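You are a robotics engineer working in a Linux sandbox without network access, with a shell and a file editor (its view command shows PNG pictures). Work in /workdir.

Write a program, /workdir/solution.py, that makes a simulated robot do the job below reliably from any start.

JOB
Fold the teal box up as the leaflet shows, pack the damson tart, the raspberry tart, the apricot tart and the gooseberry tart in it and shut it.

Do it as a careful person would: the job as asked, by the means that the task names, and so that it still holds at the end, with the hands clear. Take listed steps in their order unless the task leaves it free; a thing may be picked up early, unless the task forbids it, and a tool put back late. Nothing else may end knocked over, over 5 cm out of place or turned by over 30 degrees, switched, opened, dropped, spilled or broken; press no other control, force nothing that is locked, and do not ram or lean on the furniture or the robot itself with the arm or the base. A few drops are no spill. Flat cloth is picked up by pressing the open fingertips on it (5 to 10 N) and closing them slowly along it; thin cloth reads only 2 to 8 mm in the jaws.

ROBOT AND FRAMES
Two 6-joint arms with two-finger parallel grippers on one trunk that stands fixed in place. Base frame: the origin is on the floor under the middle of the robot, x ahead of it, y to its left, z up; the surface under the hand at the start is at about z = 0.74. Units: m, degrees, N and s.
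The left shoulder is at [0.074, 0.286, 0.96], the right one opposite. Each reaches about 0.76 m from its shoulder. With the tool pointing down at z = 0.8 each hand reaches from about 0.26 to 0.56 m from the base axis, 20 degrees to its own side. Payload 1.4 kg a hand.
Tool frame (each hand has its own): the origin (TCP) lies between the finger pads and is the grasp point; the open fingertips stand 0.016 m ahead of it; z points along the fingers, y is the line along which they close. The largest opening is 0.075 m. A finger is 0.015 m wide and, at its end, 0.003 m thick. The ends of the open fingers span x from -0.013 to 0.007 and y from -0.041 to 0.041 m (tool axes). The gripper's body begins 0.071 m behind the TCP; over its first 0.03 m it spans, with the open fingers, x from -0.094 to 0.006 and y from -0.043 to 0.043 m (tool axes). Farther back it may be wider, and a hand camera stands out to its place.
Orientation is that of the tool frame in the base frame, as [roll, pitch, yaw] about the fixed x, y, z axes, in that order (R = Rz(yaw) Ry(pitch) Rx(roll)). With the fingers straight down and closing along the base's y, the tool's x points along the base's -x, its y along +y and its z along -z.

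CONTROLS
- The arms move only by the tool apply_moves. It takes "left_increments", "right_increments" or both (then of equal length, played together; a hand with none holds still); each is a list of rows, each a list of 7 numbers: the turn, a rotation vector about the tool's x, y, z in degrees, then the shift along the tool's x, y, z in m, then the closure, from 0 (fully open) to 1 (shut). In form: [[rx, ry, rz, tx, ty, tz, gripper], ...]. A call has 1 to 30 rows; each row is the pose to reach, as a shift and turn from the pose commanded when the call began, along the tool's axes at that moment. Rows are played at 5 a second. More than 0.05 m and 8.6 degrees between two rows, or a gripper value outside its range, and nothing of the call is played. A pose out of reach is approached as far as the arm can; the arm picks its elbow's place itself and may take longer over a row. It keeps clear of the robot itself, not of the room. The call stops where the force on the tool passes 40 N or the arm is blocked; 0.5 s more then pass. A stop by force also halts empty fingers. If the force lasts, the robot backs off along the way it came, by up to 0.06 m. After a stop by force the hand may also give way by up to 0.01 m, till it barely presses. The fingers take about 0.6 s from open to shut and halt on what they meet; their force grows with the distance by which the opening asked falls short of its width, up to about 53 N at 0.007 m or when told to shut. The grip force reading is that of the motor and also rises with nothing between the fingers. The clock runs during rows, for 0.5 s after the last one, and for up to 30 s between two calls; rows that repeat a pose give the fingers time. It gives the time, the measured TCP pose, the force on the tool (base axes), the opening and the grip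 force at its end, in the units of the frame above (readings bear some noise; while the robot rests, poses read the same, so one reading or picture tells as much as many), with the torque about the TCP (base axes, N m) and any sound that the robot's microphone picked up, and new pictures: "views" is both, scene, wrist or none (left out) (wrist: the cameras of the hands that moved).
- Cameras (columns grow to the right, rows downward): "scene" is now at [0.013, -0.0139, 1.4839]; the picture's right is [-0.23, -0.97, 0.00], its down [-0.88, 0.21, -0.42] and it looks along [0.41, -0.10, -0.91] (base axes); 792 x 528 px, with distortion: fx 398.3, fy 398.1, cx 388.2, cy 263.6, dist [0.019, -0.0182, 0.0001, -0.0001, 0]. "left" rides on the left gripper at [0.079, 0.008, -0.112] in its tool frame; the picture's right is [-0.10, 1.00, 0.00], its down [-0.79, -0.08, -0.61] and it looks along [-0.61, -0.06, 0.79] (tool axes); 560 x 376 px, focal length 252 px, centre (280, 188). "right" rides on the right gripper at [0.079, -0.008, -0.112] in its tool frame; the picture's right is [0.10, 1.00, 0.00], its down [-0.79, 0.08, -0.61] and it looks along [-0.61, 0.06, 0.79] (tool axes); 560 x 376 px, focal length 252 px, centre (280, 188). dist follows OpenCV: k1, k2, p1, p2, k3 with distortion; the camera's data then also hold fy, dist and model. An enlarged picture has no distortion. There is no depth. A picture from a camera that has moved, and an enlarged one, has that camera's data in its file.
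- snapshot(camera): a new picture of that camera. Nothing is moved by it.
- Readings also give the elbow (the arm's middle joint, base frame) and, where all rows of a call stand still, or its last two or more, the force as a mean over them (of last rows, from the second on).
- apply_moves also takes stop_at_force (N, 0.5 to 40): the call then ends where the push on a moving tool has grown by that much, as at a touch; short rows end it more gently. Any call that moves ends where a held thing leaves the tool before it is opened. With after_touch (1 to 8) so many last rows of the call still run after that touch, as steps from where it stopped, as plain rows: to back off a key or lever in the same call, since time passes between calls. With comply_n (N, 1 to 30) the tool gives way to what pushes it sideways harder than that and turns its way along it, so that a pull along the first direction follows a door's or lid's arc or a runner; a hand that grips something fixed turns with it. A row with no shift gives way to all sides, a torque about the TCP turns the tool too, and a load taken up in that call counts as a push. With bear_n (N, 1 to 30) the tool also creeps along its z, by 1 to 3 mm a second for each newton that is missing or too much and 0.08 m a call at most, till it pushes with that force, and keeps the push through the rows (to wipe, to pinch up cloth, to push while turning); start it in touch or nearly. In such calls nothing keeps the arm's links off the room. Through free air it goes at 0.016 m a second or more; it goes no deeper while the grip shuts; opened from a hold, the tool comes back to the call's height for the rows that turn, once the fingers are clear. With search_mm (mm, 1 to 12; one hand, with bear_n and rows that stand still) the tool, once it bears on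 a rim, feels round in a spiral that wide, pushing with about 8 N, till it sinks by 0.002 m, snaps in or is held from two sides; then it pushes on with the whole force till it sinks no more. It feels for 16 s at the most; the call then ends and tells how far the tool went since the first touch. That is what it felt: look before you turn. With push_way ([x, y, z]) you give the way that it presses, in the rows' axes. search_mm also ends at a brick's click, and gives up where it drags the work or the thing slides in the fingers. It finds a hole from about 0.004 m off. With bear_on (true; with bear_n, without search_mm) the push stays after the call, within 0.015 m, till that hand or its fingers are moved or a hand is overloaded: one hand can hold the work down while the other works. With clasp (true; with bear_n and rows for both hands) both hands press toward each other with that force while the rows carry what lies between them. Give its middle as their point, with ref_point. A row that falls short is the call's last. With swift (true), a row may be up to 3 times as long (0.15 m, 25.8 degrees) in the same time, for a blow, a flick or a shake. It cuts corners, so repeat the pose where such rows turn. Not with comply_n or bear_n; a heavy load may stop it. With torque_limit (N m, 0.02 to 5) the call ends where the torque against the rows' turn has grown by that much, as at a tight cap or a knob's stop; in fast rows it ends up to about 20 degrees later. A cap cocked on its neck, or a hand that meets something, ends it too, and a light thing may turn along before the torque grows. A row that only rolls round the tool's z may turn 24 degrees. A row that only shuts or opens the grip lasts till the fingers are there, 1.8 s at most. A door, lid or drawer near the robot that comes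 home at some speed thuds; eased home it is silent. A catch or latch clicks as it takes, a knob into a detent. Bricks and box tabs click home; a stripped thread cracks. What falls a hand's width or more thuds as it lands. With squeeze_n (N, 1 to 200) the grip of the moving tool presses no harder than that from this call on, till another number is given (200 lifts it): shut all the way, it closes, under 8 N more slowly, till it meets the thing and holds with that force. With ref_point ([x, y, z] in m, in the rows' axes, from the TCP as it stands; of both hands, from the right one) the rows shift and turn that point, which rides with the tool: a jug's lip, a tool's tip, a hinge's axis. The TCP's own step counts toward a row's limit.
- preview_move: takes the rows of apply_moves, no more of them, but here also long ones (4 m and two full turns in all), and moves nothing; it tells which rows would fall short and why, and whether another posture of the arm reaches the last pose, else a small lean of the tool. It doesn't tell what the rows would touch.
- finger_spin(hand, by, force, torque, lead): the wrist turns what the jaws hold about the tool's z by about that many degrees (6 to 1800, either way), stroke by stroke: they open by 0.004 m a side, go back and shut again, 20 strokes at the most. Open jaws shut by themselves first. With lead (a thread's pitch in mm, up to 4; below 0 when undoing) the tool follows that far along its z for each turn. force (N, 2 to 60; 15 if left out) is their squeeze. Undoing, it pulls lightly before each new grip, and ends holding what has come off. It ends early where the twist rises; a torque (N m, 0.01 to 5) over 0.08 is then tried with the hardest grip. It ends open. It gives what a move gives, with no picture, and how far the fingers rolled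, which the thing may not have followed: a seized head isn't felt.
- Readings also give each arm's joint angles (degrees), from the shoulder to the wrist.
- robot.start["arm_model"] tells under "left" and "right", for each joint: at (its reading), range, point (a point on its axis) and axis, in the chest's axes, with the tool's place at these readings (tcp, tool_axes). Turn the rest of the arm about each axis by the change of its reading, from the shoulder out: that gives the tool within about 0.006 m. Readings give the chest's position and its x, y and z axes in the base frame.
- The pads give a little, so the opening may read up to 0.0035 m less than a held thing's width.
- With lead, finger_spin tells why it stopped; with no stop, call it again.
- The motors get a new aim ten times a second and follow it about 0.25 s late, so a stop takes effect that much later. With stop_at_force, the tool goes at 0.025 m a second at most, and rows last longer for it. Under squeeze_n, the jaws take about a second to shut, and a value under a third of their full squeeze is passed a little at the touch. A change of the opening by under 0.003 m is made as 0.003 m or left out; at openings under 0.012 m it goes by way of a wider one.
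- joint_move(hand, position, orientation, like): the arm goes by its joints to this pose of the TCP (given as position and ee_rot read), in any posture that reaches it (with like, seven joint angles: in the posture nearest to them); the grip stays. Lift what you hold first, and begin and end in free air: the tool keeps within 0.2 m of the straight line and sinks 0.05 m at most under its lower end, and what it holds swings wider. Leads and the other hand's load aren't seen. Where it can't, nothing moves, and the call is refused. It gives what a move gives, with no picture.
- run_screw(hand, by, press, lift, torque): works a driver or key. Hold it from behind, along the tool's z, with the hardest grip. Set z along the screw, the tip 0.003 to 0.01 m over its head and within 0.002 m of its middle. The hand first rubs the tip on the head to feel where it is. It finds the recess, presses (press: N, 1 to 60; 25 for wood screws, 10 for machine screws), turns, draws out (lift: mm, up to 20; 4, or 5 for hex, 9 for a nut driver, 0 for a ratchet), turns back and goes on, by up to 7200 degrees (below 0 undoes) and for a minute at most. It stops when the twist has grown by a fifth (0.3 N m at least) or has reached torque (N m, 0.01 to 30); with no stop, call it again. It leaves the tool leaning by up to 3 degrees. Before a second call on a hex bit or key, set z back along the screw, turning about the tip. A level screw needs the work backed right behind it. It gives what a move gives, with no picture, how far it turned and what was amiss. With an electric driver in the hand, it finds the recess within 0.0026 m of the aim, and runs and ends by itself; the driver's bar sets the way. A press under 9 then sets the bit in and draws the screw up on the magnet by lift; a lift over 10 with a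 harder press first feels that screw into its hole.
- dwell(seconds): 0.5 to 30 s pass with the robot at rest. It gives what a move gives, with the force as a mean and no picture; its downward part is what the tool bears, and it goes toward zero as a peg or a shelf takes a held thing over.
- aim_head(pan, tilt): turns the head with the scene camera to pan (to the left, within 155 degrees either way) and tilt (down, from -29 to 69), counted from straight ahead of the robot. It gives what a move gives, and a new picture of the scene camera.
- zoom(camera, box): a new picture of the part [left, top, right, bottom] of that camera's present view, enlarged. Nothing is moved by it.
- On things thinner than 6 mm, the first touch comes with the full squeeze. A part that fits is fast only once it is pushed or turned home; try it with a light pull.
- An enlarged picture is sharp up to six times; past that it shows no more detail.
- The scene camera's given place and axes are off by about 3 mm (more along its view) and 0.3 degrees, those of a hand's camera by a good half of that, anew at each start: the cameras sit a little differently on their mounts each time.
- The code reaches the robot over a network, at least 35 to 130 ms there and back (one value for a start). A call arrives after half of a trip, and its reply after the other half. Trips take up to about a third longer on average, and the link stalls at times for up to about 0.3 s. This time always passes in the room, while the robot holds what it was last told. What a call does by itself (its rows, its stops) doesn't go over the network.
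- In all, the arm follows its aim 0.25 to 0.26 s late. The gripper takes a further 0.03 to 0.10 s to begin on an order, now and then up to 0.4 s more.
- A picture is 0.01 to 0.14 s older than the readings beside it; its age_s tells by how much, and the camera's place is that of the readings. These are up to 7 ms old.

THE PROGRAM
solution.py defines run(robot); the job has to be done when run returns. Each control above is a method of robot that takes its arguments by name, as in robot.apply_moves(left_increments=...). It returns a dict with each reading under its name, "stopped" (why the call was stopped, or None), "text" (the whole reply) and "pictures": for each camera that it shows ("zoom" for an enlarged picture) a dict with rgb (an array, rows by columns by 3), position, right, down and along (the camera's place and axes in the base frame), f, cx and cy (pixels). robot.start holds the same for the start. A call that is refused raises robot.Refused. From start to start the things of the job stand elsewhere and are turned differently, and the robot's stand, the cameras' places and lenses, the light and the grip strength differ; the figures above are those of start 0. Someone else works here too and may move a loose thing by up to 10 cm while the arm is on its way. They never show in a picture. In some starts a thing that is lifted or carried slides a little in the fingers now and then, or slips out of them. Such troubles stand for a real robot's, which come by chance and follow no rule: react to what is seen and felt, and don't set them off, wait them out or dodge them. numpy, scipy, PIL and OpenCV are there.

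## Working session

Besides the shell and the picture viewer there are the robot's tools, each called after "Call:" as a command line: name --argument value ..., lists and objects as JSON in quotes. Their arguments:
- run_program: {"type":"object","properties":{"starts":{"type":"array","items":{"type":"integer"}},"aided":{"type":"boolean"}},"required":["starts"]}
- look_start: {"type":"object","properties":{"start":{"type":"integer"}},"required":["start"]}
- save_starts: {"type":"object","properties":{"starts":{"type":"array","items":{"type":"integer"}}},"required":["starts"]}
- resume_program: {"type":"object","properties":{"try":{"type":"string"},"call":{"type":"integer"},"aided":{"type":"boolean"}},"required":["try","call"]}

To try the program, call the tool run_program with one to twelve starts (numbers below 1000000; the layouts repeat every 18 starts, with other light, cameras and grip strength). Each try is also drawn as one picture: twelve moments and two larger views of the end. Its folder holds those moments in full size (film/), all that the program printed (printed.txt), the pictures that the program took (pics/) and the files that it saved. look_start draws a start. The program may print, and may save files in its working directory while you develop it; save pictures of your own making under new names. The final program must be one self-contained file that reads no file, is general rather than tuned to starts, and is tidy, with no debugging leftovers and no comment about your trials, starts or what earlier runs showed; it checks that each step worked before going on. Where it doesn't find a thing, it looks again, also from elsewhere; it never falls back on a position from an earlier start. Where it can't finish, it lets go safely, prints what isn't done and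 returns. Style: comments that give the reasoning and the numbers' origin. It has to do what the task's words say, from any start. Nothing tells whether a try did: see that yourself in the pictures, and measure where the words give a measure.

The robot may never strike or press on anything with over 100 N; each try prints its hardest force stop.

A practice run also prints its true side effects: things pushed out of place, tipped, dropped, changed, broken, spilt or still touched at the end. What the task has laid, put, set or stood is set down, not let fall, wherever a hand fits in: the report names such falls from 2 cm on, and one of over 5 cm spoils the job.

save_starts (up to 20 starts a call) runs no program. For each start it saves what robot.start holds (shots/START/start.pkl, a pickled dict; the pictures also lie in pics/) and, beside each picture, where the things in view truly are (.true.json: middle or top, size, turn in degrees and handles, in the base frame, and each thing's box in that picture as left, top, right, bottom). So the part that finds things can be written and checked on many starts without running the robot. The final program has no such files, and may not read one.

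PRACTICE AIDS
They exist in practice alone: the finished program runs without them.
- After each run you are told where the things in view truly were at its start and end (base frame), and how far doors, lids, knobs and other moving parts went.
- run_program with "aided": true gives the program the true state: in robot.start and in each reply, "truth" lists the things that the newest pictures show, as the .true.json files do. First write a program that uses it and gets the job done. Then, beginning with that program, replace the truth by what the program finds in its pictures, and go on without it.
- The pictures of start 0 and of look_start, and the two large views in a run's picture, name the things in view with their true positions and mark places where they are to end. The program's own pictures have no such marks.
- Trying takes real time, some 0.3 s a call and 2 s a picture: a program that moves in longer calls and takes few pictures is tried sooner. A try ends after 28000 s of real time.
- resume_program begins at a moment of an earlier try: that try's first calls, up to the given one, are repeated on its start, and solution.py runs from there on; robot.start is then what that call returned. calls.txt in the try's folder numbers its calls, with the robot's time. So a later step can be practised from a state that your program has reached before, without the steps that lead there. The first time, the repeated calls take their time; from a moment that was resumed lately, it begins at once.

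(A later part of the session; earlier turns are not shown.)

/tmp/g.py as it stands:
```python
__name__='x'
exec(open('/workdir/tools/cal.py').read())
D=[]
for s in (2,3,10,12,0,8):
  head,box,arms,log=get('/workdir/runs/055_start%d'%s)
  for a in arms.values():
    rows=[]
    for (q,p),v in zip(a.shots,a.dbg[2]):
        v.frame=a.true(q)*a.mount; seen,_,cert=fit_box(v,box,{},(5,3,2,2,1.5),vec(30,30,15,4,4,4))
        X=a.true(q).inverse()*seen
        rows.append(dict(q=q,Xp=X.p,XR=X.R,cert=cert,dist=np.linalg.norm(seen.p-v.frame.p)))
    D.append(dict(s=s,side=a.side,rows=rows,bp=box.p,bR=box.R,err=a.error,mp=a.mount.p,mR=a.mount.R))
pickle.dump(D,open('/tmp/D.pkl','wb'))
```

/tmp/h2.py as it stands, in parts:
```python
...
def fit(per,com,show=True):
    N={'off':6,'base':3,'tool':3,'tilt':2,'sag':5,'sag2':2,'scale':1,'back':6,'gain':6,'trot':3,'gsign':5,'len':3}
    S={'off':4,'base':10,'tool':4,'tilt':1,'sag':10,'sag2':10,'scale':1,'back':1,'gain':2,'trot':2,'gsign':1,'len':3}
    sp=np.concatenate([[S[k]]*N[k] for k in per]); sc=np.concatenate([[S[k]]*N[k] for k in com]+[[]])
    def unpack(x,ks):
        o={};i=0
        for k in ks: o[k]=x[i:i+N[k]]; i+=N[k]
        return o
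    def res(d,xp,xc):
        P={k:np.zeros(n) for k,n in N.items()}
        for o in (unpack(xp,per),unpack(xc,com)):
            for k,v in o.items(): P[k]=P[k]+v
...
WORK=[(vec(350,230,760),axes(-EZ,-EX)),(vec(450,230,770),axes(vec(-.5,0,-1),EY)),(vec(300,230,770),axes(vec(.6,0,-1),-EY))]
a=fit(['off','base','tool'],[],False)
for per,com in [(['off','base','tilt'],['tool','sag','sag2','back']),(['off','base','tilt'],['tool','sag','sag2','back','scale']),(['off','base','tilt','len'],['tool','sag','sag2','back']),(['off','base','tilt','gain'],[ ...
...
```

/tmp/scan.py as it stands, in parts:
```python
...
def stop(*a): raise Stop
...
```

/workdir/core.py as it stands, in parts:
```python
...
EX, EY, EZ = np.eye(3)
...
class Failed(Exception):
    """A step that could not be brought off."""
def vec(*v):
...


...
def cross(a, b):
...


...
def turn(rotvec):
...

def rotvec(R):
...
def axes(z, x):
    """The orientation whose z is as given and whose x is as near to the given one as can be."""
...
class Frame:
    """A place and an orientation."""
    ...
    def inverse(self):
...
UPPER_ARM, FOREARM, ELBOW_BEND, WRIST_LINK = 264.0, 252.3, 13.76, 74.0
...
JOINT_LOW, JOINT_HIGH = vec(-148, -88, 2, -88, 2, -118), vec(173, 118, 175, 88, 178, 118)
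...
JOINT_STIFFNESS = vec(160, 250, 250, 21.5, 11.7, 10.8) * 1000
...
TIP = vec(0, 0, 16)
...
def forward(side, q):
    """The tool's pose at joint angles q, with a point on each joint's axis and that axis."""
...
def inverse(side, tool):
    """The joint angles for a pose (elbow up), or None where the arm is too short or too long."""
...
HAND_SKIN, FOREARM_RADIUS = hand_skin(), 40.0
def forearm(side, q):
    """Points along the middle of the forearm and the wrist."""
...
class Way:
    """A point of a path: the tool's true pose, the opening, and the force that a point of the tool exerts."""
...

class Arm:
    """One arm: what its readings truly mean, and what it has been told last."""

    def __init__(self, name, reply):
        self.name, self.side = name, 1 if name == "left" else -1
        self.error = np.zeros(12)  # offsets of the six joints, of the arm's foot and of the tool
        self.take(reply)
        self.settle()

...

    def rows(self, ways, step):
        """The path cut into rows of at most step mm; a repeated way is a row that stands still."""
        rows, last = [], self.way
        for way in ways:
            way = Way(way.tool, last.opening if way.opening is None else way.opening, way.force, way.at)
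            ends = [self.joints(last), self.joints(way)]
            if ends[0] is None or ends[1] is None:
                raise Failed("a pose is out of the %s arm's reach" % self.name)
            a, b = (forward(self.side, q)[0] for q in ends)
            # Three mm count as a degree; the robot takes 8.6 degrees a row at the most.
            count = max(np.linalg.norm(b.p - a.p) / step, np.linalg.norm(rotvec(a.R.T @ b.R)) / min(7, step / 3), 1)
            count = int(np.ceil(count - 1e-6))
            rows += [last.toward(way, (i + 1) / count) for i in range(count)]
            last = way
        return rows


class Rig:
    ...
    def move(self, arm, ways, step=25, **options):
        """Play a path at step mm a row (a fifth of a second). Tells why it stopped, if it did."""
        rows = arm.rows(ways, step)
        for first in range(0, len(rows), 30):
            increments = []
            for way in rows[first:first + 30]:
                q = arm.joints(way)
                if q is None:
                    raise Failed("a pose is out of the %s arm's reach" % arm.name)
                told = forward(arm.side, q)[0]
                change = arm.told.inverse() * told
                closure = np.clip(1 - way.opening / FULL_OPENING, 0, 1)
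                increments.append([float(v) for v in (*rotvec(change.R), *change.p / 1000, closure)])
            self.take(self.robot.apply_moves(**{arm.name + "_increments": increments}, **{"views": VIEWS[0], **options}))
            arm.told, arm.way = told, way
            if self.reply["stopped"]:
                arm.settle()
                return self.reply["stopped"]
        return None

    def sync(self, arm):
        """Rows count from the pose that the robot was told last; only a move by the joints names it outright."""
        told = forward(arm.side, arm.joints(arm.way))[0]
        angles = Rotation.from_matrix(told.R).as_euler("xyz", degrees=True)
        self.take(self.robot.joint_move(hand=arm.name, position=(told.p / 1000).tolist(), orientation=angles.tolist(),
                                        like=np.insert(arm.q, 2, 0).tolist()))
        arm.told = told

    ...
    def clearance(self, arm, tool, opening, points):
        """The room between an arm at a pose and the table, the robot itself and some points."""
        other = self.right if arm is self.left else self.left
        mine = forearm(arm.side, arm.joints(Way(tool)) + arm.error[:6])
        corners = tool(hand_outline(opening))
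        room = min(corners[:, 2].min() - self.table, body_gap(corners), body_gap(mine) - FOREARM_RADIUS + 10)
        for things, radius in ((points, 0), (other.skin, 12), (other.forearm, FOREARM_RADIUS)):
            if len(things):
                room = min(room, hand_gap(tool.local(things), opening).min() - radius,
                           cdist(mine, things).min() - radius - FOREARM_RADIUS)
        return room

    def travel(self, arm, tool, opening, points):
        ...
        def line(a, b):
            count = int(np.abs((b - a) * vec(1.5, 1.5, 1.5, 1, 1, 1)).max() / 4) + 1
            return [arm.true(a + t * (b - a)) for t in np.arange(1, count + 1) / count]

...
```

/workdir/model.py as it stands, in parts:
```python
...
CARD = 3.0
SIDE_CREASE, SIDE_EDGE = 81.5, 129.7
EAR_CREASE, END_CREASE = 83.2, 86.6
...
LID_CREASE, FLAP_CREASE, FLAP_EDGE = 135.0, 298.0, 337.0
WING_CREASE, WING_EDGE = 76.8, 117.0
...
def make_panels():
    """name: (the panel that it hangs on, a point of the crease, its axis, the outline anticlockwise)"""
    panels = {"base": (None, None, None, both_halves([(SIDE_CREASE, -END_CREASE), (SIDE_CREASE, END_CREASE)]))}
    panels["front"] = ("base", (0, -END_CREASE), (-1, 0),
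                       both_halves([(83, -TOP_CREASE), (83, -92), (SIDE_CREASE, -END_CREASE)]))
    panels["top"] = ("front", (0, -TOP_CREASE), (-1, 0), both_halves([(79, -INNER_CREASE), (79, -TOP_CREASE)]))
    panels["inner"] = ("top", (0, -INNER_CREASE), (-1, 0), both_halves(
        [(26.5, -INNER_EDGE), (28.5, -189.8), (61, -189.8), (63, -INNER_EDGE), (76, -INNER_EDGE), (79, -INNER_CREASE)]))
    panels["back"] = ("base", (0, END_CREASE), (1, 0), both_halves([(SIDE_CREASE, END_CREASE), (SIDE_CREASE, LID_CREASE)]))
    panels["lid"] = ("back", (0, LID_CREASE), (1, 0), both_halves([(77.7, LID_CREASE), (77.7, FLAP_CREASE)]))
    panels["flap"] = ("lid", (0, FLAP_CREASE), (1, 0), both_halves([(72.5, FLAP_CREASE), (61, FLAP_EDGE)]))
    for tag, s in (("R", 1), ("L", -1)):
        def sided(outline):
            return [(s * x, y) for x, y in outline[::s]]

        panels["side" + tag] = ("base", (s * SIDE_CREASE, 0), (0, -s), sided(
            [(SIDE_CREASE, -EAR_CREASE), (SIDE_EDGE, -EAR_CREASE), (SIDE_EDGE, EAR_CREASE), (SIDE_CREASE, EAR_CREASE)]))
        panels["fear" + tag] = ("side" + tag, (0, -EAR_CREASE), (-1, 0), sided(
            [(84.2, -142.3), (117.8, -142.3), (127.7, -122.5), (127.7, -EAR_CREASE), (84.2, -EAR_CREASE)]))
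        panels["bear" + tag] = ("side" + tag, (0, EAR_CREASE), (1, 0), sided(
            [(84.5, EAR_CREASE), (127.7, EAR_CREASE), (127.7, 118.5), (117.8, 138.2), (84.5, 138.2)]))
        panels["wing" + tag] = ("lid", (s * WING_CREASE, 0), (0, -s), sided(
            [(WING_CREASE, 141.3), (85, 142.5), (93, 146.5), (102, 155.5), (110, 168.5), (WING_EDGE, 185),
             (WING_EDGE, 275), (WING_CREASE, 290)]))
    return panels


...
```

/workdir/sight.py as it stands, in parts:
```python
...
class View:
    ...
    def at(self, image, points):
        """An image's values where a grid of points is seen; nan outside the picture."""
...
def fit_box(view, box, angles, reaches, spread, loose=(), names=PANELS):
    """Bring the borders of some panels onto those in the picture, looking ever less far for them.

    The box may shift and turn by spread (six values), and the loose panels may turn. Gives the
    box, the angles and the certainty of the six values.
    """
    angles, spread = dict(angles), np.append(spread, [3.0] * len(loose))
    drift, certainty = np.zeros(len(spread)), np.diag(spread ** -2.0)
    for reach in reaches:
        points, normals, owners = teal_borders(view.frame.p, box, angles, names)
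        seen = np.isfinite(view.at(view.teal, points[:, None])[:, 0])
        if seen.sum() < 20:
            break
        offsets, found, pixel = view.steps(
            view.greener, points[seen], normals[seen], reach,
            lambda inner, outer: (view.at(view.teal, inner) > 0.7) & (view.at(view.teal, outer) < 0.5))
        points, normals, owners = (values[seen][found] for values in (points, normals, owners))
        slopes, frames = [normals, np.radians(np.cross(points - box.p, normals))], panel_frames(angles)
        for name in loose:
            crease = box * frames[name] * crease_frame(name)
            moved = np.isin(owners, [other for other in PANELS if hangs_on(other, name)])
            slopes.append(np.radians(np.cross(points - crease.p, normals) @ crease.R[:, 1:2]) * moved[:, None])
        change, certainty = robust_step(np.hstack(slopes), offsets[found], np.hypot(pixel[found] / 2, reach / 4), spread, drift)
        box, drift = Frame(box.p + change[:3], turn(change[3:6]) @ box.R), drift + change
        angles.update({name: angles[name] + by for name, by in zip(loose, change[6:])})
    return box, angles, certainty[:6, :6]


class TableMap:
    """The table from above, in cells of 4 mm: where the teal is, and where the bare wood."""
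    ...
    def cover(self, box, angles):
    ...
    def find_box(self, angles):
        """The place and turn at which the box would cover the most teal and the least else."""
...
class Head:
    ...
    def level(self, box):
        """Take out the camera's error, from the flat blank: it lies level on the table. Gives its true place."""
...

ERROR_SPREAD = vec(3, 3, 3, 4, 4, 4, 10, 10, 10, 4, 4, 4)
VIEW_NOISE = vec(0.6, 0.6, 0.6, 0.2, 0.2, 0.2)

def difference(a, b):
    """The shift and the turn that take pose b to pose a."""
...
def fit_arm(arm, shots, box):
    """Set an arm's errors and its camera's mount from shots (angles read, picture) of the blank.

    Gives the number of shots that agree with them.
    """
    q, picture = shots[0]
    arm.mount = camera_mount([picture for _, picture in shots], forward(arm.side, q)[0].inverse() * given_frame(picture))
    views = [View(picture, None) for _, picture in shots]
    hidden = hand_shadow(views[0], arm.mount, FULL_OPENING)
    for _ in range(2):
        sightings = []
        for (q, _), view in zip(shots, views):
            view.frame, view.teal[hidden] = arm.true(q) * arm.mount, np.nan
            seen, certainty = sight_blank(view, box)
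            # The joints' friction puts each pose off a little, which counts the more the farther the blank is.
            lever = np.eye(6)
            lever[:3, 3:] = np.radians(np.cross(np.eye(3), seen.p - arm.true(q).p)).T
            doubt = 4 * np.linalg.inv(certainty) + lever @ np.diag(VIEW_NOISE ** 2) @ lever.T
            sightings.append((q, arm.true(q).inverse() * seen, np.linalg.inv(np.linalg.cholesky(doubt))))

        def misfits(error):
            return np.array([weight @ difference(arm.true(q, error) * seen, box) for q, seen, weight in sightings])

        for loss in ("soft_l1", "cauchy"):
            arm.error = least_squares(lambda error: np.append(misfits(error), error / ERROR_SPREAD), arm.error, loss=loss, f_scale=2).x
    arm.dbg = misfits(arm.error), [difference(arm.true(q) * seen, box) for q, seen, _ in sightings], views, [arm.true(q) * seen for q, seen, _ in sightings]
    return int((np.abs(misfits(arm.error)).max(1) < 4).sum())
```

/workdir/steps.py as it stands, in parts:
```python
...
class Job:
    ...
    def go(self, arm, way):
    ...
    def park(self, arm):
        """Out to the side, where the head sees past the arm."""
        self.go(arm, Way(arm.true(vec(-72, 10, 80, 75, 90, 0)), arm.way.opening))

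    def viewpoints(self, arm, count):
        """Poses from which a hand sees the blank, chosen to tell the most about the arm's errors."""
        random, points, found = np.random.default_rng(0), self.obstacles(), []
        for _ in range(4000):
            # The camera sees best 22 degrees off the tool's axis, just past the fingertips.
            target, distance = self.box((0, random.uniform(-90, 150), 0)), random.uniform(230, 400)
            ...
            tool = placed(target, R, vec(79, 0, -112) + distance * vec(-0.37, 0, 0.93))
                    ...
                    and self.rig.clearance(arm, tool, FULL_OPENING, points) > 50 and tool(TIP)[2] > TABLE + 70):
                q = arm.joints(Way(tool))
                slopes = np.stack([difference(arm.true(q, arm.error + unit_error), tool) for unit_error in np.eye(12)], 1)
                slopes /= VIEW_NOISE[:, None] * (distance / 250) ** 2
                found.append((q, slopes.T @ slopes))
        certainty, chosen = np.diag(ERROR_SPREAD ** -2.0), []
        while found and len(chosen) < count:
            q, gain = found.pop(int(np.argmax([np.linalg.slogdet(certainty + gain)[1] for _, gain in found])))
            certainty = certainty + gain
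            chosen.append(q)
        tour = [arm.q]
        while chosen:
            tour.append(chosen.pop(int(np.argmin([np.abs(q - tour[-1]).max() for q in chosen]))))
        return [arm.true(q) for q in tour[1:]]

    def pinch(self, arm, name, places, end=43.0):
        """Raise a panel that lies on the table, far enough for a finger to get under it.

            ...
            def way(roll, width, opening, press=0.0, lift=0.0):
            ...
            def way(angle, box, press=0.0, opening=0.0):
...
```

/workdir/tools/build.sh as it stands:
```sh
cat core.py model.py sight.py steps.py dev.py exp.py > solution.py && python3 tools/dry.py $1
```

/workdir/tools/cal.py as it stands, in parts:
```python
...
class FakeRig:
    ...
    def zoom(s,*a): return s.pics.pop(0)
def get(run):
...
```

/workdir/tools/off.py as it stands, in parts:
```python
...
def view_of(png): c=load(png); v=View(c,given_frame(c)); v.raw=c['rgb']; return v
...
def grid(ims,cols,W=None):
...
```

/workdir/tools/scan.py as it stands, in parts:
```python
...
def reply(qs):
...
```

```bash
cd /workdir && python3 - <<'EOF'
s=open('model.py').read()
s=s.replace("SIDE_CREASE, SIDE_EDGE = 81.5, 129.7","SIDE_CREASE, SIDE_EDGE = 81.5, 129.4")
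s=s.replace("[(84.2, -142.3), (117.8, -142.3), (127.7, -122.5), (127.7, -EAR_CREASE), (84.2, -EAR_CREASE)]","[(84.1, -142.7), (117.5, -142.7), (127.5, -122.7), (127.5, -EAR_CREASE), (84.1, -EAR_CREASE)]")
s=s.replace("[(84.5, EAR_CREASE), (127.7, EAR_CREASE), (127.7, 118.5), (117.8, 138.2), (84.5, 138.2)]","[(84.1, EAR_CREASE), (127.5, EAR_CREASE), (127.5, 118.7), (117.5, 138.7), (84.1, 138.7)]")
s=s.replace("""[(WING_CREASE, 141.3), (85, 142.5), (93, 146.5), (102, 155.5), (110, 168.5), (WING_EDGE, 185),
             (WING_EDGE, 275), (WING_CREASE, 290)]""","""[(WING_CREASE, 140.4), (85, 142.1), (92.8, 146.8), (101.2, 156.1), (109.5, 168.8), (WING_EDGE, 185),
             (WING_EDGE, 275.4), (WING_CREASE, 290.4)]""")
s=s.replace("[(72.5, FLAP_CREASE), (61, FLAP_EDGE)]","[(72.1, FLAP_CREASE), (60.6, FLAP_EDGE)]")
open('model.py','w').write(s)
s=open('sight.py').read()
s=s.replace("""        points, normals, owners = (values[seen][found] for values in (points, normals, owners))
""","""        offsets += 0.4 * pixel  # the blur lets the brighter ground eat into the teal
        points, normals, owners = (values[seen][found] for values in (points, normals, owners))
""")
open('sight.py','w').write(s)
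EOF
python3 /tmp/g.py; python3 /tmp/h2.py
```

```text
/workdir/runs/055_start2 box [431.49  59.16] 5.59 [431.78  59.01] 5.6 truth [0.435, 0.058, 0.741] head err [-0.52 -0.98  0.97] [-0.07  0.04 -0.02]
  left 12 2.9s mount [  77.05    9.22 -113.33] err [ 0.69  0.34  0.48  2.08  1.36  1.04 10.09  2.05  2.21  1.17  0.14 -0.18] rms 0.91
  right 11 3.0s mount [  77.6    -6.26 -112.06] err [  1.13   0.66  -0.33  -3.02   4.87   1.93 -14.96   4.11   2.94   1.97   0.76  -0.79] rms 1.33
/workdir/runs/055_start3 box [516.28 296.97] -12.09 [517.35 296.51] -12.12 truth [0.518, 0.296, 0.741] head err [-2.67  0.45  7.81] [ 0.09  0.07 -0.04]
  left 12 2.8s mount [  77.37    5.85 -111.74] err [-0.61 -0.15  0.75 -1.01 -1.27 -0.79 -1.41 -0.    2.78  0.73 -0.09  1.74] rms 0.59
  right 12 2.9s mount [  75.84   -7.56 -111.86] err [ -0.22   0.79  -0.58  -2.55  -0.61   1.22 -13.08  -1.04   2.31   0.73  -0.01  -2.8 ] rms 0.58
/workdir/runs/055_start10 box [317.78 325.2 ] 18.78 [317.23 326.16] 18.89 truth [0.314, 0.326, 0.741] head err [-1.36 -3.51  6.2 ] [-0.29 -0.03  0.02]
  left 12 2.9s mount [  77.47    7.87 -111.67] err [-0.05  0.15  1.47 -2.13  0.32  3.7   5.1   2.44  3.12  0.3  -0.12 -3.61] rms 0.66
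  right 12 3.0s mount [  79.05   -6.89 -114.68] err [ 0.11  1.38 -0.18  0.64  1.24 -1.33  5.27  1.49  6.16  1.32  0.28  0.24] rms 0.81
/workdir/runs/055_start12 box [435.67 335.32] -5.22 [436.58 336.19] -5.25 truth [0.434, 0.338, 0.741] head err [-1.98 -5.73  4.16] [-0.36  0.05 -0.03]
  left 12 2.7s mount [  78.2    10.88 -112.82] err [ 0.11 -0.31  1.66 -3.08  0.57 -0.11  0.05 -3.19  5.03  1.42  0.87 -0.82] rms 0.7
  right 12 2.8s mount [  79.91   -7.31 -111.54] err [ 0.7   0.81 -0.32  2.08  3.89 -2.81  5.12  5.73  1.87  1.44 -0.12  1.59] rms 0.85
/workdir/runs/055_start0 box [365.82 126.75] 37.02 [366.16 126.86] 37.04 truth [0.368, 0.126, 0.741] head err [ 1.67 -2.09  3.02] [-0.16 -0.12  0.07]
  left 12 2.8s mount [  78.47    9.47 -111.5 ] err [-0.17  0.06  1.09 -2.82  0.45 -1.53 -6.54 -1.91  3.18  0.61 -0.47 -2.06] rms 1.01
  right 11 2.8s mount [  80.15   -7.34 -114.19] err [ 0.07  1.1   0.41 -1.73  1.22  3.82 -6.37 -3.59  8.2   1.14  0.67  1.08] rms 1.42
/workdir/runs/055_start8 box [386.91  36.17] -1.65 [387.51  36.17] -1.67 truth [0.388, 0.035, 0.741] head err [0.95 1.24 3.57] [ 0.07 -0.05  0.03]
  left 12 2.8s mount [  76.95    8.35 -111.26] err [-0.5   1.03  0.72  1.14 -0.03  1.08 10.38 -0.48  3.24  1.02 -0.14 -2.23] rms 1.14
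  right 11 2.9s mount [  77.82   -7.93 -112.61] err [ 0.86  0.63  0.78 -0.06  1.58 -1.76  8.1   2.58  4.65  1.31 -0.27 -1.56] rms 0.96
['off', 'base', 'tool'] [] rms 0.93 raw [0.84 1.07 0.73 0.22 0.34 0.17] {}
['off', 'base', 'tilt'] ['tool', 'sag', 'sag2', 'back'] rms 0.57 raw [0.7  0.7  0.47 0.15 0.24 0.12] {'tool': array([ 1.23, -0.01, -0.24]), 'sag': array([-0.34,  0.13,  7.71,  6.68,  1.49]), 'sag2': array([1.31, 4.  ]), 'back': array([-0.07, -0.02, -0.02, -0.04, -0.02, -0.01])}
[[  0.58   0.06  -0.31   2.76   1.27   0.93   9.09   0.88  -2.73  -0.01  -0.67]
 [  1.4    0.5   -0.94  -2.32   4.42   2.4  -14.42   4.07  -3.64   0.01  -1.46]
 [ -0.49   0.05  -0.43  -0.17  -1.31  -0.72  -1.26   0.56  -2.86   0.06  -0.73]
 [ -0.34  -0.29  -1.22  -2.89  -0.85   1.24 -14.34  -1.81   3.22  -0.53   0.25]
 [ -0.04  -0.2   -0.22  -0.3    0.37   3.7    2.92   2.51  -0.69  -0.07  -0.43]
 [  0.35   0.48  -0.37   0.73   0.56  -0.75   7.9    1.93  -0.8   -0.07  -1.  ]
 [  0.01  -0.35   0.3   -1.87   0.68  -0.27  -1.25  -3.47   0.37  -0.13  -0.6 ]
 [  1.01   0.91  -1.1    2.35   3.37  -2.15   8.36   5.3   -6.34   0.41  -1.31]
 [ -0.21   0.01  -0.35  -1.38   0.2   -1.59  -8.53  -1.88  -1.03   0.13  -0.78]
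 [  0.18   0.48  -0.25  -0.82   0.2    4.23  -4.4   -2.55  -1.33  -0.1   -1.35]
 [ -0.49   0.27  -0.31   2.27  -0.32   1.15   8.45  -0.69  -2.43   0.38  -0.75]
 [  0.66   0.15   0.13   0.55   1.43  -1.98   6.9    3.73   0.83   0.16  -0.55]]
mean raw [-0.02  0.03 -0.01  0.01 -0.01 -0.02]
   diff mean [ 2.99  0.83  0.21  2.21  1.06  0.33  3.65  0.9  -1.81] std [1.42 1.66 0.46 2.58 1.58 1.33 1.19 1.9  1.07]
['off', 'base', 'tilt'] ['tool', 'sag', 'sag2', 'back', 'scale'] rms 0.56 raw [0.7  0.67 0.46 0.15 0.24 0.12] {'tool': array([ 1.77,  0.01, -1.2 ]), 'sag': array([-0.05,  0.28,  6.93,  5.42,  0.9 ]), 'sag2': array([0.88, 2.44]), 'back': array([-0.06, -0.02, -0.02, -0.03, -0.01, -0.01]), 'scale': array([0.55])}
   diff mean [ 2.14  0.62  1.5   2.38  1.33  1.62  2.42  0.15 -0.55] std [1.43 1.32 0.54 2.57 1.31 1.33 1.17 1.38 1.16]
['off', 'base', 'tilt', 'len'] ['tool', 'sag', 'sag2', 'back'] rms 0.54 raw [0.65 0.66 0.45 0.15 0.24 0.12] {'tool': array([ 1.14, -0.  , -1.18]), 'sag': array([ 0.6 , -0.7 ,  7.2 ,  5.9 ,  1.34]), 'sag2': array([0.54, 2.79]), 'back': array([-0.07, -0.02, -0.02, -0.03, -0.02, -0.01])}
   diff mean [ 2.55  0.93  0.66  1.78  1.28  0.89  3.01  0.79 -1.51] std [1.24 1.79 0.6  2.07 1.81 1.47 1.33 1.75 1.17]
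['off', 'base', 'tilt', 'gain'] ['tool', 'sag', 'sag2', 'back'] rms 0.51 raw [0.62 0.61 0.43 0.14 0.23 0.11] {'tool': array([ 1.11,  0.02, -0.75]), 'sag': array([ 0.42, -0.3 ,  7.49,  5.29, -2.81]), 'sag2': array([0.51, 1.96]), 'back': array([-0.06, -0.03, -0.02, -0.03, -0.01, -0.02])}
   diff mean [ 2.65  0.7   0.63  1.86  0.98  0.98  2.94  0.51 -1.44] std [1.51 1.3  0.52 2.05 1.44 1.53 1.1  1.43 1.11]
['off', 'base', 'tilt', 'sag'] ['tool', 'sag', 'sag2', 'back'] rms 0.52 raw [0.57 0.65 0.45 0.15 0.23 0.1 ] {'tool': array([ 1.22, -0.03, -0.36]), 'sag': array([ 1.58, -2.08,  7.65,  5.96,  0.99]), 'sag2': array([0.13, 5.71]), 'back': array([-0.06, -0.02, -0.02, -0.03, -0.02, -0.01])}
   diff mean [ 2.55  0.26  0.51  2.14  0.63  0.74  3.26  0.17 -1.8 ] std [1.24 0.96 0.5  2.15 1.34 1.49 1.82 1.1  1.18]
['off', 'base', 'tilt', 'sag', 'gain', 'len', 'trot'] ['tool', 'sag', 'sag2', 'back'] rms 0.43 raw [0.52 0.57 0.38 0.1  0.2  0.08] {'tool': array([ 1.17, -0.03, -0.87]), 'sag': array([ 1.  , -1.01,  6.95,  5.77, -1.61]), 'sag2': array([0.38, 2.34]), 'back': array([-0.06, -0.03, -0.02, -0.04, -0.02, -0.02])}
   diff mean [ 2.21  0.71  0.8   1.43  1.14  1.21  2.68  0.53 -1.24] std [1.18 1.38 0.65 1.94 1.53 1.54 1.67 1.58 1.26]
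```

```bash
cd /workdir && python3 - <<'EOF'
s=open('/tmp/h2.py').read()
s=s[:s.index("a=fit(['off','base','tool'],[],False)")]
s=s.replace("S={'off':4,'base':10,'tool':4,'tilt':1,'sag':10,'sag2':10,'scale':1,'back':1,'gain':2,'trot':2,'gsign':1,'len':3}","S={'off':4,'base':10,'tool':4,'tilt':1,'sag':10,'sag2':10,'scale':1,'back':1,'gain':2,'trot':2,'gsign':1,'len':3}; SP=dict(S,tilt=.3,tool=1,sag=2,gain=.5,len=1,trot=.2)")
s=s.replace("sp=np.concatenate([[S[k]]*N[k] for k in per])","sp=np.concatenate([[SP[k]]*N[k] for k in per])")
s+="""
a=fit(['off','base','tilt','sag','gain','len','trot','tool'],['tilt','tool','sag','sag2','back','gain','len','trot'],False)
for per,com in [(['off','base'],['tilt','tool','sag']),(['off','base','tilt'],['tilt','tool','sag']),(['off','base','tilt','tool'],['tilt','tool','sag']),(['off','base','tilt','tool','sag'],['tilt','tool','sag']),(['off','base','tilt','tool','sag'],['tilt','tool','sag','back']),(['off','base','tool','sag'],['tool','sag'])]:
    b=fit(per,com,len(per)==5 and len(com)==3); print('   diff mean',(b-a).mean(0).ravel(),'std',(b-a).std(0).ravel())
"""
open('/tmp/h3.py','w').write(s)
EOF
python3 /tmp/h3.py
```

```text
['off', 'base', 'tilt', 'sag', 'gain', 'len', 'trot', 'tool'] ['tilt', 'tool', 'sag', 'sag2', 'back', 'gain', 'len', 'trot'] rms 0.44 raw [0.54 0.56 0.39 0.1  0.2  0.08] {'tilt': array([ 0.02, -0.85]), 'tool': array([ 1.12, -0.02, -0.94]), 'sag': array([ 1.85, -2.2 ,  8.67,  6.49, -0.04]), 'sag2': array([0.46, 2.76]), 'back': array([-0.06, -0.03, -0.02, -0.04, -0.02, -0.02]), 'gain': array([-0.07, -0.39,  0.09,  0.22, -0.28, -0.  ]), 'len': array([-1.35, -1.23, -1.  ]), 'trot': array([-0.02,  0.02, -0.1 ])}
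['off', 'base'] ['tilt', 'tool', 'sag'] rms 0.70 raw [0.8  0.87 0.6  0.19 0.26 0.14] {'tilt': array([ 0.05, -0.93]), 'tool': array([1.31, 0.05, 0.58]), 'sag': array([ 1.58, -0.19,  7.62,  8.41,  4.22])}
   diff mean [ 0.2  -0.35 -0.43  0.25 -0.54 -0.62  0.   -0.3  -0.66] std [0.79 0.68 0.43 0.94 0.86 0.69 0.88 0.63 0.6 ]
['off', 'base', 'tilt'] ['tilt', 'tool', 'sag'] rms 0.66 raw [0.79 0.85 0.55 0.16 0.24 0.14] {'tilt': array([ 0.08, -0.92]), 'tool': array([1.29, 0.04, 0.5 ]), 'sag': array([ 1.46, -0.1 ,  7.28,  8.14,  4.15])}
   diff mean [ 0.17 -0.29 -0.37  0.27 -0.47 -0.49 -0.02 -0.28 -0.55] std [0.58 0.68 0.27 0.65 0.79 0.42 0.67 0.71 0.52]
['off', 'base', 'tilt', 'tool'] ['tilt', 'tool', 'sag'] rms 0.62 raw [0.71 0.76 0.54 0.16 0.24 0.14] {'tilt': array([ 0.07, -0.92]), 'tool': array([1.28, 0.04, 0.41]), 'sag': array([ 1.56, -0.37,  7.28,  8.24,  4.9 ])}
   diff mean [ 0.01 -0.28 -0.33  0.28 -0.49 -0.42 -0.29 -0.25 -0.57] std [0.66 0.59 0.3  0.59 0.69 0.5  0.86 0.76 0.37]
['off', 'base', 'tilt', 'tool', 'sag'] ['tilt', 'tool', 'sag'] rms 0.60 raw [0.67 0.73 0.49 0.16 0.24 0.14] {'tilt': array([ 0.05, -0.91]), 'tool': array([1.28, 0.02, 0.4 ]), 'sag': array([ 1.8 , -1.06,  7.78,  8.32,  5.07])}
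[[  0.65  -0.14   0.45   2.75   1.2    1.02   8.91   1.51  -1.81  -0.05   0.08  -0.03   0.11   0.41  -0.05  -0.4    0.34   0.85  -0.16]
 [  1.33  -0.67  -0.11  -2.17   4.48   2.3  -14.46   4.26  -4.48  -0.03  -0.36   0.27   0.39  -0.14   0.94  -0.11  -0.18  -0.51   0.15]
 [ -0.54  -0.78   0.46  -0.11  -1.33  -0.74  -1.4    0.48  -2.67   0.01   0.1   -0.28   0.03   0.67   0.8   -0.31   0.25   0.05  -0.13]
 [ -0.02   1.01  -0.14  -2.98  -0.93   1.7  -12.47  -4.18   3.92  -0.03   0.22  -0.3   -0.09  -0.33  -1.33  -0.78  -0.66   0.72  -0.1 ]
 [  0.02  -0.08   0.12  -0.27   0.43   3.81   2.35   2.65  -0.82  -0.15   0.24  -0.17  -0.12  -0.72  -0.29   0.98   0.78   0.71  -0.15]
 [  0.18   0.51   0.44   0.92   0.46  -0.88   6.7    2.29  -0.43  -0.07  -0.13   0.13  -0.29   0.13  -0.79  -0.55  -0.57  -0.58   0.17]
 [  0.11  -1.11   1.29  -2.02   0.56  -0.12  -0.65  -2.76   1.06  -0.04   0.18   0.26   0.62  -0.25   1.25  -0.19  -0.02   0.9    0.05]
 [  0.95   1.05  -0.12   2.1    3.36  -2.18   7.46   4.44  -1.26   0.05  -0.15   0.5   -0.2    0.8   -1.15  -0.73  -1.23  -2.65   0.35]
 [ -0.23  -0.01   0.02  -1.43   0.21  -1.6   -8.85  -1.79  -0.26  -0.02  -0.06  -0.26  -0.21  -0.14  -0.01   1.27   0.46   0.13  -0.01]
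 [  0.2   -0.4    0.61  -0.88   0.31   4.22  -4.32  -2.88  -0.41  -0.08  -0.32  -0.26   0.09   0.37   0.79   0.14  -0.79  -0.49  -0.1 ]
 [ -0.53   0.02   0.13   2.36  -0.3    1.11   7.97  -0.78  -2.63   0.19  -0.     0.08   0.12  -0.51   0.41   0.53   0.63   1.01   0.02]
 [  0.66   0.49   0.5    0.58   1.36  -1.96   6.     3.01   1.72   0.22   0.13   0.15  -0.45  -0.26  -0.5    0.09   1.31   0.2    0.14]]
mean raw [-0.01 -0.    0.    0.01 -0.02 -0.01]
   diff mean [-0.2  -0.53 -0.53  0.2  -0.59 -0.6  -0.46 -0.7  -1.05] std [0.41 0.88 0.26 0.4  0.72 0.44 0.53 1.21 0.34]
['off', 'base', 'tilt', 'tool', 'sag'] ['tilt', 'tool', 'sag', 'back'] rms 0.53 raw [0.6  0.64 0.46 0.16 0.23 0.11] {'tilt': array([ 0.03, -0.91]), 'tool': array([ 1.27,  0.  , -0.02]), 'sag': array([ 1.98, -1.39,  7.23,  8.14,  2.83]), 'back': array([-0.07, -0.03, -0.02, -0.03, -0.02, -0.01])}
   diff mean [-0.17 -0.51 -0.45  0.21 -0.59 -0.54 -0.52 -0.61 -1.04] std [0.43 0.82 0.19 0.41 0.68 0.37 0.52 1.06 0.3 ]
['off', 'base', 'tool', 'sag'] ['tool', 'sag'] rms 0.75 raw [0.69 0.8  0.7  0.19 0.3  0.16] {'tool': array([1.28, 0.11, 0.32]), 'sag': array([ 3.1 , -0.34,  8.83,  3.37,  5.08])}
   diff mean [-0.45 -0.23 -0.47 -0.26 -0.73 -1.94 -0.7   0.28  0.17] std [0.82 0.79 0.53 0.83 1.03 1.18 0.85 1.06 0.98]
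```

```bash
cd /workdir && cp core.py keep/core_c6.py && cp steps.py keep/steps_c6.py && python3 - <<'EOF'
s=open('core.py').read()
a=s.index("class Arm:"); b=s.index("    def rows(self, ways, step):")
s=s[:a]+'''# What the readings don't show. The links bend by so many degrees for each metre of the hand's lever about
# a joint. The rest differs from start to start: the offsets of the six joints, the shift and the lean of the
# arm's foot, and the shift of the tool. All are from the hands' cameras' places over the blank.
SAG = vec(0, 1.5, 0, 7.3, 8.2, 4)
USUAL_ERROR = vec(0, 0, 0, 0, 0, 0, 0, 0, 0, 0, -0.9, 1.3, 0, 0.4)
ERROR_SPREAD = vec(1, 1, 1, 3, 3, 3, 10, 5, 4, 0.3, 0.3, 0.8, 0.8, 0.8)


def torques(side, q, point, force):
    """What a force at a point of the tool takes from each joint."""
    tool, points, directions = forward(side, q)
    return (directions * np.cross(tool(point) - points, force)).sum(1)


def sag(side, q):
    return SAG * torques(side, q, (-30, 0, -110), -EZ) / 1000


class Arm:
    """One arm: what its readings truly mean, and what it has been told last."""

    def __init__(self, name, reply):
        self.name, self.side, self.mount = name, 1 if name == "left" else -1, None
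        self.correct(USUAL_ERROR)
        self.take(reply)
        self.way = Way(self.tool, self.opening)
        self.settle()

    def correct(self, error):
        foot, lean = vec(60, 300 * self.side, 960), turn((*error[9:11], 0))
        self.error, self.foot = error, Frame(foot + error[6:9] - lean @ foot, lean)

    def take(self, reply):
        turned = Rotation.from_euler("xyz", reply[self.name + "_ee_rot"], degrees=True).as_matrix()
        self.read = Frame(vec(*reply[self.name + "_position"]) * 1000, turned)
        self.q = np.delete(vec(*reply[self.name + "_joint angles"]), 2)
        fine = inverse(self.side, self.read)  # the pose is given more finely than the angles
        if fine is not None and np.abs(fine - self.q).max() < 3:
            self.q = fine
        self.tool = self.true(self.q)
        self.skin, self.forearm = self.tool(HAND_SKIN), forearm(self.side, self.q + self.error[:6])
        self.opening = reply[self.name + "_opening"] * 1000
        self.grip = reply[self.name + "_gripper_force"]
        self.force = vec(*reply[self.name + "_force"])

    def settle(self):
        """Go on from where the arm stands, as the robot does after a stop."""
        self.told, self.way = self.read, Way(self.tool, self.way.opening)

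    def pose(self, angles):
        """The tool's pose at the true angles of the joints."""
        return self.foot * forward(self.side, angles)[0] * Frame(self.error[11:])

    def true(self, q):
        """The tool's pose at the angles that are read."""
        return self.pose(q + self.error[:6] + sag(self.side, q + self.error[:6]))

    def joints(self, way):
        """The true angles to aim at. The joints are springs, so a force is got by aiming beyond the pose."""
        angles = inverse(self.side, self.foot.inverse() * way.tool * Frame(-self.error[11:]))
        if angles is not None and way.force.any():
            angles = angles + np.degrees(torques(self.side, angles, way.at, way.force) / JOINT_STIFFNESS)
        return angles

    def order(self, way):
        """The pose to tell the robot."""
        angles = self.joints(way)
        if angles is None:
            raise Failed("a pose is out of the %s arm's reach" % self.name)
        return forward(self.side, angles - sag(self.side, angles) - self.error[:6])[0]

    def margin(self, way):
        """The room, in degrees, to a joint's stop or to the straight elbow."""
        q = self.joints(way)
        if q is None:
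            return -90.0
        q = q - self.error[:6]
        return min((q - JOINT_LOW).min(), (JOINT_HIGH - q).min(), (q[2] - ELBOW_BEND - 12) / 2)

'''+s[b:]
s=s.replace('''            ends = [self.joints(last), self.joints(way)]
            if ends[0] is None or ends[1] is None:
                raise Failed("a pose is out of the %s arm's reach" % self.name)
            a, b = (forward(self.side, q)[0] for q in ends)
''','''            a, b = self.order(last), self.order(way)
''')
s=s.replace('''                q = arm.joints(way)
                if q is None:
                    raise Failed("a pose is out of the %s arm's reach" % arm.name)
                told = forward(arm.side, q)[0]
''','''                told = arm.order(way)
''')
s=s.replace("told = forward(arm.side, arm.joints(arm.way))[0]","told = arm.order(arm.way)")
s=s.replace("mine = forearm(arm.side, arm.joints(Way(tool)) + arm.error[:6])","mine = forearm(arm.side, arm.joints(Way(tool)))")
s=s.replace("return [arm.true(a + t * (b - a)) for t","return [arm.pose(a + t * (b - a)) for t")
open('core.py','w').write(s)
s=open('sight.py').read()
s=s.replace("ERROR_SPREAD = vec(3, 3, 3, 4, 4, 4, 10, 10, 10, 4, 4, 4)\nVIEW_NOISE = vec(0.6, 0.6, 0.6, 0.2, 0.2, 0.2)","VIEW_NOISE = vec(0.5, 0.5, 0.4, 0.12, 0.12, 0.12)")
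s=s.replace('''            return np.array([weight @ difference(arm.true(q, error) * seen, box) for q, seen, weight in sightings])
''','''            arm.correct(error)
            return np.array([weight @ difference(arm.true(q) * seen, box) for q, seen, weight in sightings])
''')
s=s.replace('''            arm.error = least_squares(lambda error: np.append(misfits(error), error / ERROR_SPREAD), arm.error, loss=loss, f_scale=2).x
''','''            arm.correct(least_squares(lambda error: np.append(misfits(error), (error - USUAL_ERROR) / ERROR_SPREAD),
                                      arm.error, loss=loss, f_scale=2).x)
''')
open('sight.py','w').write(s)
s=open('steps.py').read()
s=s.replace("self.go(arm, Way(arm.true(vec(-72","self.go(arm, Way(arm.pose(vec(-72")
a=s.index("                q = arm.joints(Way(tool))\n                slopes"); b=s.index("    def pinch(")
s=s[:a]+'''                q = arm.joints(Way(tool))
                # A turn of each joint, and a shift of the foot, move the tool so.
                slopes = np.c_[np.stack([difference(arm.pose(q + change), tool) for change in np.eye(6)], 1), np.eye(6, 3)]
                slopes /= VIEW_NOISE[:, None] * (distance / 250) ** 2
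                found.append((q, slopes.T @ slopes))
        certainty, chosen = np.diag(ERROR_SPREAD[:9] ** -2.0), []
        while found and len(chosen) < count:
            q, gain = found.pop(int(np.argmax([np.linalg.slogdet(certainty + gain)[1] for _, gain in found])))
            certainty = certainty + gain
            chosen.append(q)
        tour = [arm.q]
        while chosen:
            tour.append(chosen.pop(int(np.argmin([np.abs(q - tour[-1]).max() for q in chosen]))))
        return [arm.pose(q) for q in tour[1:]]

'''+s[b:]
open('steps.py','w').write(s)
EOF
cat > /tmp/k.py <<'EOF'
__name__='x'
exec(open('/workdir/tools/cal.py').read())
ERR = {'left': np.array([0.6,0.3,-0.21,2.55,1.52,0.86,10.39,1.54,-4.08,0.3,0.3,-6.4]),'right': np.array([1.54,-0.03,-0.29,-2.75,5.31,2.06,-11.3,1.69,-3.01,1.5,0.6,-3.8])}
WORK=[(vec(350,230,760),axes(-EZ,-EX)),(vec(435,60,760),axes(-EZ,EY)),(vec(450,230,770),axes(vec(-.5,0,-1),EY)),(vec(300,230,770),axes(vec(.6,0,-1),-EY)),(vec(340,150,780),axes(vec(0,.5,-1),-EX))]
for s in (2,3,10,12,0,8):
  head,box,arms,log=get('/workdir/runs/055_start%d'%s)
  if s==2:
    for a in arms.values():
      for p,R in WORK:
        q=inverse(a.side,Frame(p,R))
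        if q is None: continue
        e=ERR[a.name]; t=forward(a.side,q+e[:6])[0]; t=t+(e[6:9]+t.R@e[9:]); n=level(435,58.3,740,5.62)*box.inverse()*a.true(q)
        print(a.name,p,n(TIP)-t(TIP),rotvec(n.R@t.R.T), np.abs(difference(a.order(Way(a.true(q))),Frame(p,R))).max())
EOF
python3 /tmp/k.py
```

```text
/workdir/runs/055_start2 box [431.49  59.16] 5.59 [431.78  59.01] 5.6 truth [0.435, 0.058, 0.741] head err [-0.52 -0.98  0.97] [-0.07  0.04 -0.02]
  left 12 3.7s mount [  77.05    9.22 -113.33] err [ 0.66  0.16  0.11  2.66  1.26  1.03  8.66  1.51 -0.79 -0.03 -0.87  1.14  0.03  0.79] rms 0.71
  right 12 3.6s mount [  77.6    -6.26 -112.06] err [  1.35   0.32  -0.45  -2.55   4.48   2.36 -14.82   3.72  -1.7    0.03  -1.34   1.64   0.53   0.6 ] rms 0.85
left [350. 230. 760.] [-0.02 -1.33 -1.76] [-0.13 -0.24  0.15] 0.022415141213230072
left [435.  60. 760.] [ 0.15  1.49 -3.19] [ 0.2  -0.    0.15] 0.03508485769185654
left [450. 230. 770.] [-1.58 -0.61 -1.83] [-0.12 -0.37  0.24] 0.008996841354019125
left [300. 230. 770.] [ 2.99 -1.48 -1.86] [-0.1   0.14 -0.01] 0.043859121024638625
left [340. 150. 780.] [ 0.69  2.43 -2.15] [-0.07 -0.42  0.25] 0.007943360935882993
right [435.  60. 760.] [ 1.55 -1.06 -2.7 ] [-0.17  0.09 -0.44] 0.050603902335694784
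right [340. 150. 780.] [ 1.33 -0.39 -4.62] [-0.68  0.16 -0.17] 0.052370918785840104
/workdir/runs/055_start3 box [516.28 296.97] -12.09 [517.35 296.51] -12.12 truth [0.518, 0.296, 0.741] head err [-2.67  0.45  7.81] [ 0.09  0.07 -0.04]
  left 12 3.4s mount [  77.37    5.85 -111.74] err [-0.55  0.06  0.05 -0.39 -1.31 -0.76 -2.28  0.26 -0.25  0.06 -0.83  0.96  0.09  1.38] rms 0.61
  right 12 3.6s mount [  75.84   -7.56 -111.86] err [ -0.15  -0.27  -0.52  -2.85  -0.87   1.49 -12.84  -2.65   1.52  -0.13  -0.32   1.04  -0.01  -0.09] rms 0.72
/workdir/runs/055_start10 box [317.78 325.2 ] 18.78 [317.23 326.16] 18.89 truth [0.314, 0.326, 0.741] head err [-1.36 -3.51  6.2 ] [-0.29 -0.03  0.02]
  left 12 3.6s mount [  77.47    7.87 -111.67] err [ 0.06  0.01  0.12 -0.35  0.43  3.87  2.34  2.74 -0.77 -0.07 -0.68  0.86 -0.09 -0.64] rms 0.6
  right 12 3.8s mount [  79.05   -6.89 -114.68] err [ 0.26  0.02  0.21  0.83  0.52 -0.82  7.44  2.35 -0.7  -0.06 -0.98  1.41 -0.44  0.52] rms 0.78
/workdir/runs/055_start12 box [435.67 335.32] -5.22 [436.58 336.19] -5.25 truth [0.434, 0.338, 0.741] head err [-1.98 -5.73  4.16] [-0.36  0.05 -0.03]
  left 12 3.4s mount [  78.2    10.88 -112.82] err [ 0.08 -0.11  0.67 -2.18  0.57 -0.18 -2.38 -3.1   2.47 -0.01 -0.77  1.72  0.72  0.49] rms 0.83
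  right 12 3.8s mount [  79.91   -7.31 -111.54] err [ 0.99  0.39 -0.42  2.05  3.29 -2.12  8.41  4.42 -1.24  0.05 -1.11  2.14 -0.09  1.74] rms 1.12
/workdir/runs/055_start0 box [365.82 126.75] 37.02 [366.16 126.86] 37.04 truth [0.368, 0.126, 0.741] head err [ 1.67 -2.09  3.02] [-0.16 -0.12  0.07]
  left 12 3.5s mount [  78.47    9.47 -111.5 ] err [-0.2   0.19  0.07 -1.54  0.22 -1.56 -8.95 -1.58 -0.25  0.03 -1.01  1.03 -0.27  0.1 ] rms 0.61
  right 11 3.7s mount [  80.15   -7.34 -114.19] err [ 0.13  0.52  0.08 -1.01  0.23  4.16 -5.71 -3.48  1.07 -0.04 -1.37  1.06  0.11  0.96] rms 1.17
/workdir/runs/055_start8 box [386.91  36.17] -1.65 [387.51  36.17] -1.67 truth [0.388, 0.035, 0.741] head err [0.95 1.24 3.57] [ 0.07 -0.05  0.03]
  left 12 3.5s mount [  76.95    8.35 -111.26] err [-0.52  0.43  0.08  2.14 -0.31  1.12  7.86 -0.62 -1.    0.28 -0.88  1.35  0.1   0.02] rms 0.63
  right 12 3.6s mount [  77.82   -7.93 -112.61] err [ 0.68  0.2   0.52  0.48  1.41 -1.94  6.31  3.33  1.61  0.25 -0.72  1.37 -0.47 -0.01] rms 0.75
```

```bash
cd /workdir && cat > /tmp/m.py <<'EOF'
exec(open('/workdir/tools/off.py').read())
ims=[]
for s in (2,3,10,12,0,8):
    v=view_of(sorted(glob.glob('/workdir/runs/055_start%d/pics/*zoom.png'%s))[0]); ims.append(v.raw[:,:,::-1])
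grid(ims,3,660)
EOF
python3 /tmp/m.py
```

```text
(no output)
```

View /tmp/a.png

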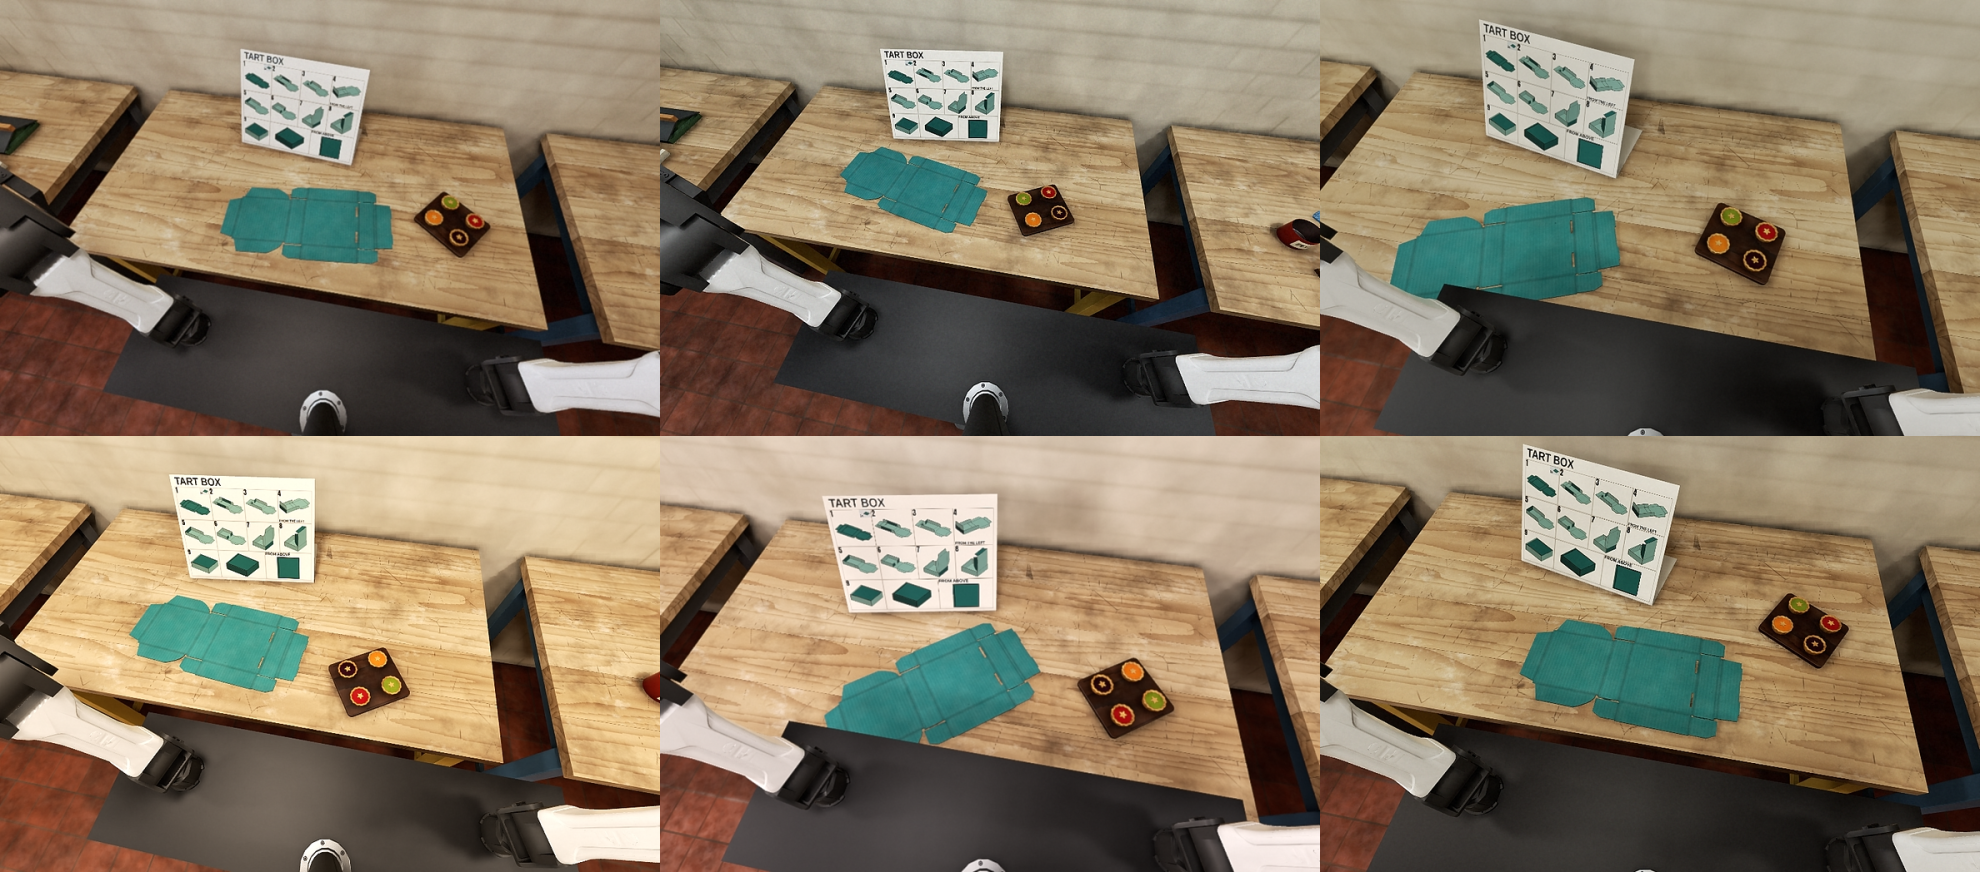

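```bash
cd /workdir && cat > /tmp/m.py <<'EOF'
exec(open('/workdir/tools/off.py').read())
ims=[]
for s in (2,3,10,12,0,8):
    v=view_of(sorted(glob.glob('/workdir/runs/055_start%d/pics/*zoom.png'%s))[0]); m=TableMap(v)
    box=m.find_box({}); c=m.cover(box,{}); ring=(cv2.dilate(c,np.ones((21,21)))>0)&~(cv2.dilate(c,np.ones((7,7)))>0)
    L=np.log(m.rgb); ref=np.median(L[ring],0); d=L-ref
    warm=d[...,0]-d[...,2]; g=d[...,1]-(d[...,0]+d[...,2])/2; lum=d[...,1]
    print(s,np.exp(ref),ref[0]-ref[2])
    f=lambda a,k:cv2.applyColorMap(np.uint8(np.clip(128+a*k,0,255)),cv2.COLORMAP_TURBO)
    ims+=[np.uint8(m.rgb-4)[::-1,::-1,::-1],f(warm,250)[::-1,::-1],f(g,600)[::-1,::-1],f(lum,128)[::-1,::-1]]
grid(ims,4,480)
EOF
python3 /tmp/m.py
```

```text
2 [186.77 155.37 112.09] 0.5105486
3 [191.81 166.98 126.63] 0.4152012
10 [176.27 154.1  113.65] 0.43895102
12 [242.18 207.54 151.71] 0.46769714
0 [200.81 159.73 115.49] 0.5531416
8 [177.12 143.66  98.56] 0.58619547
```

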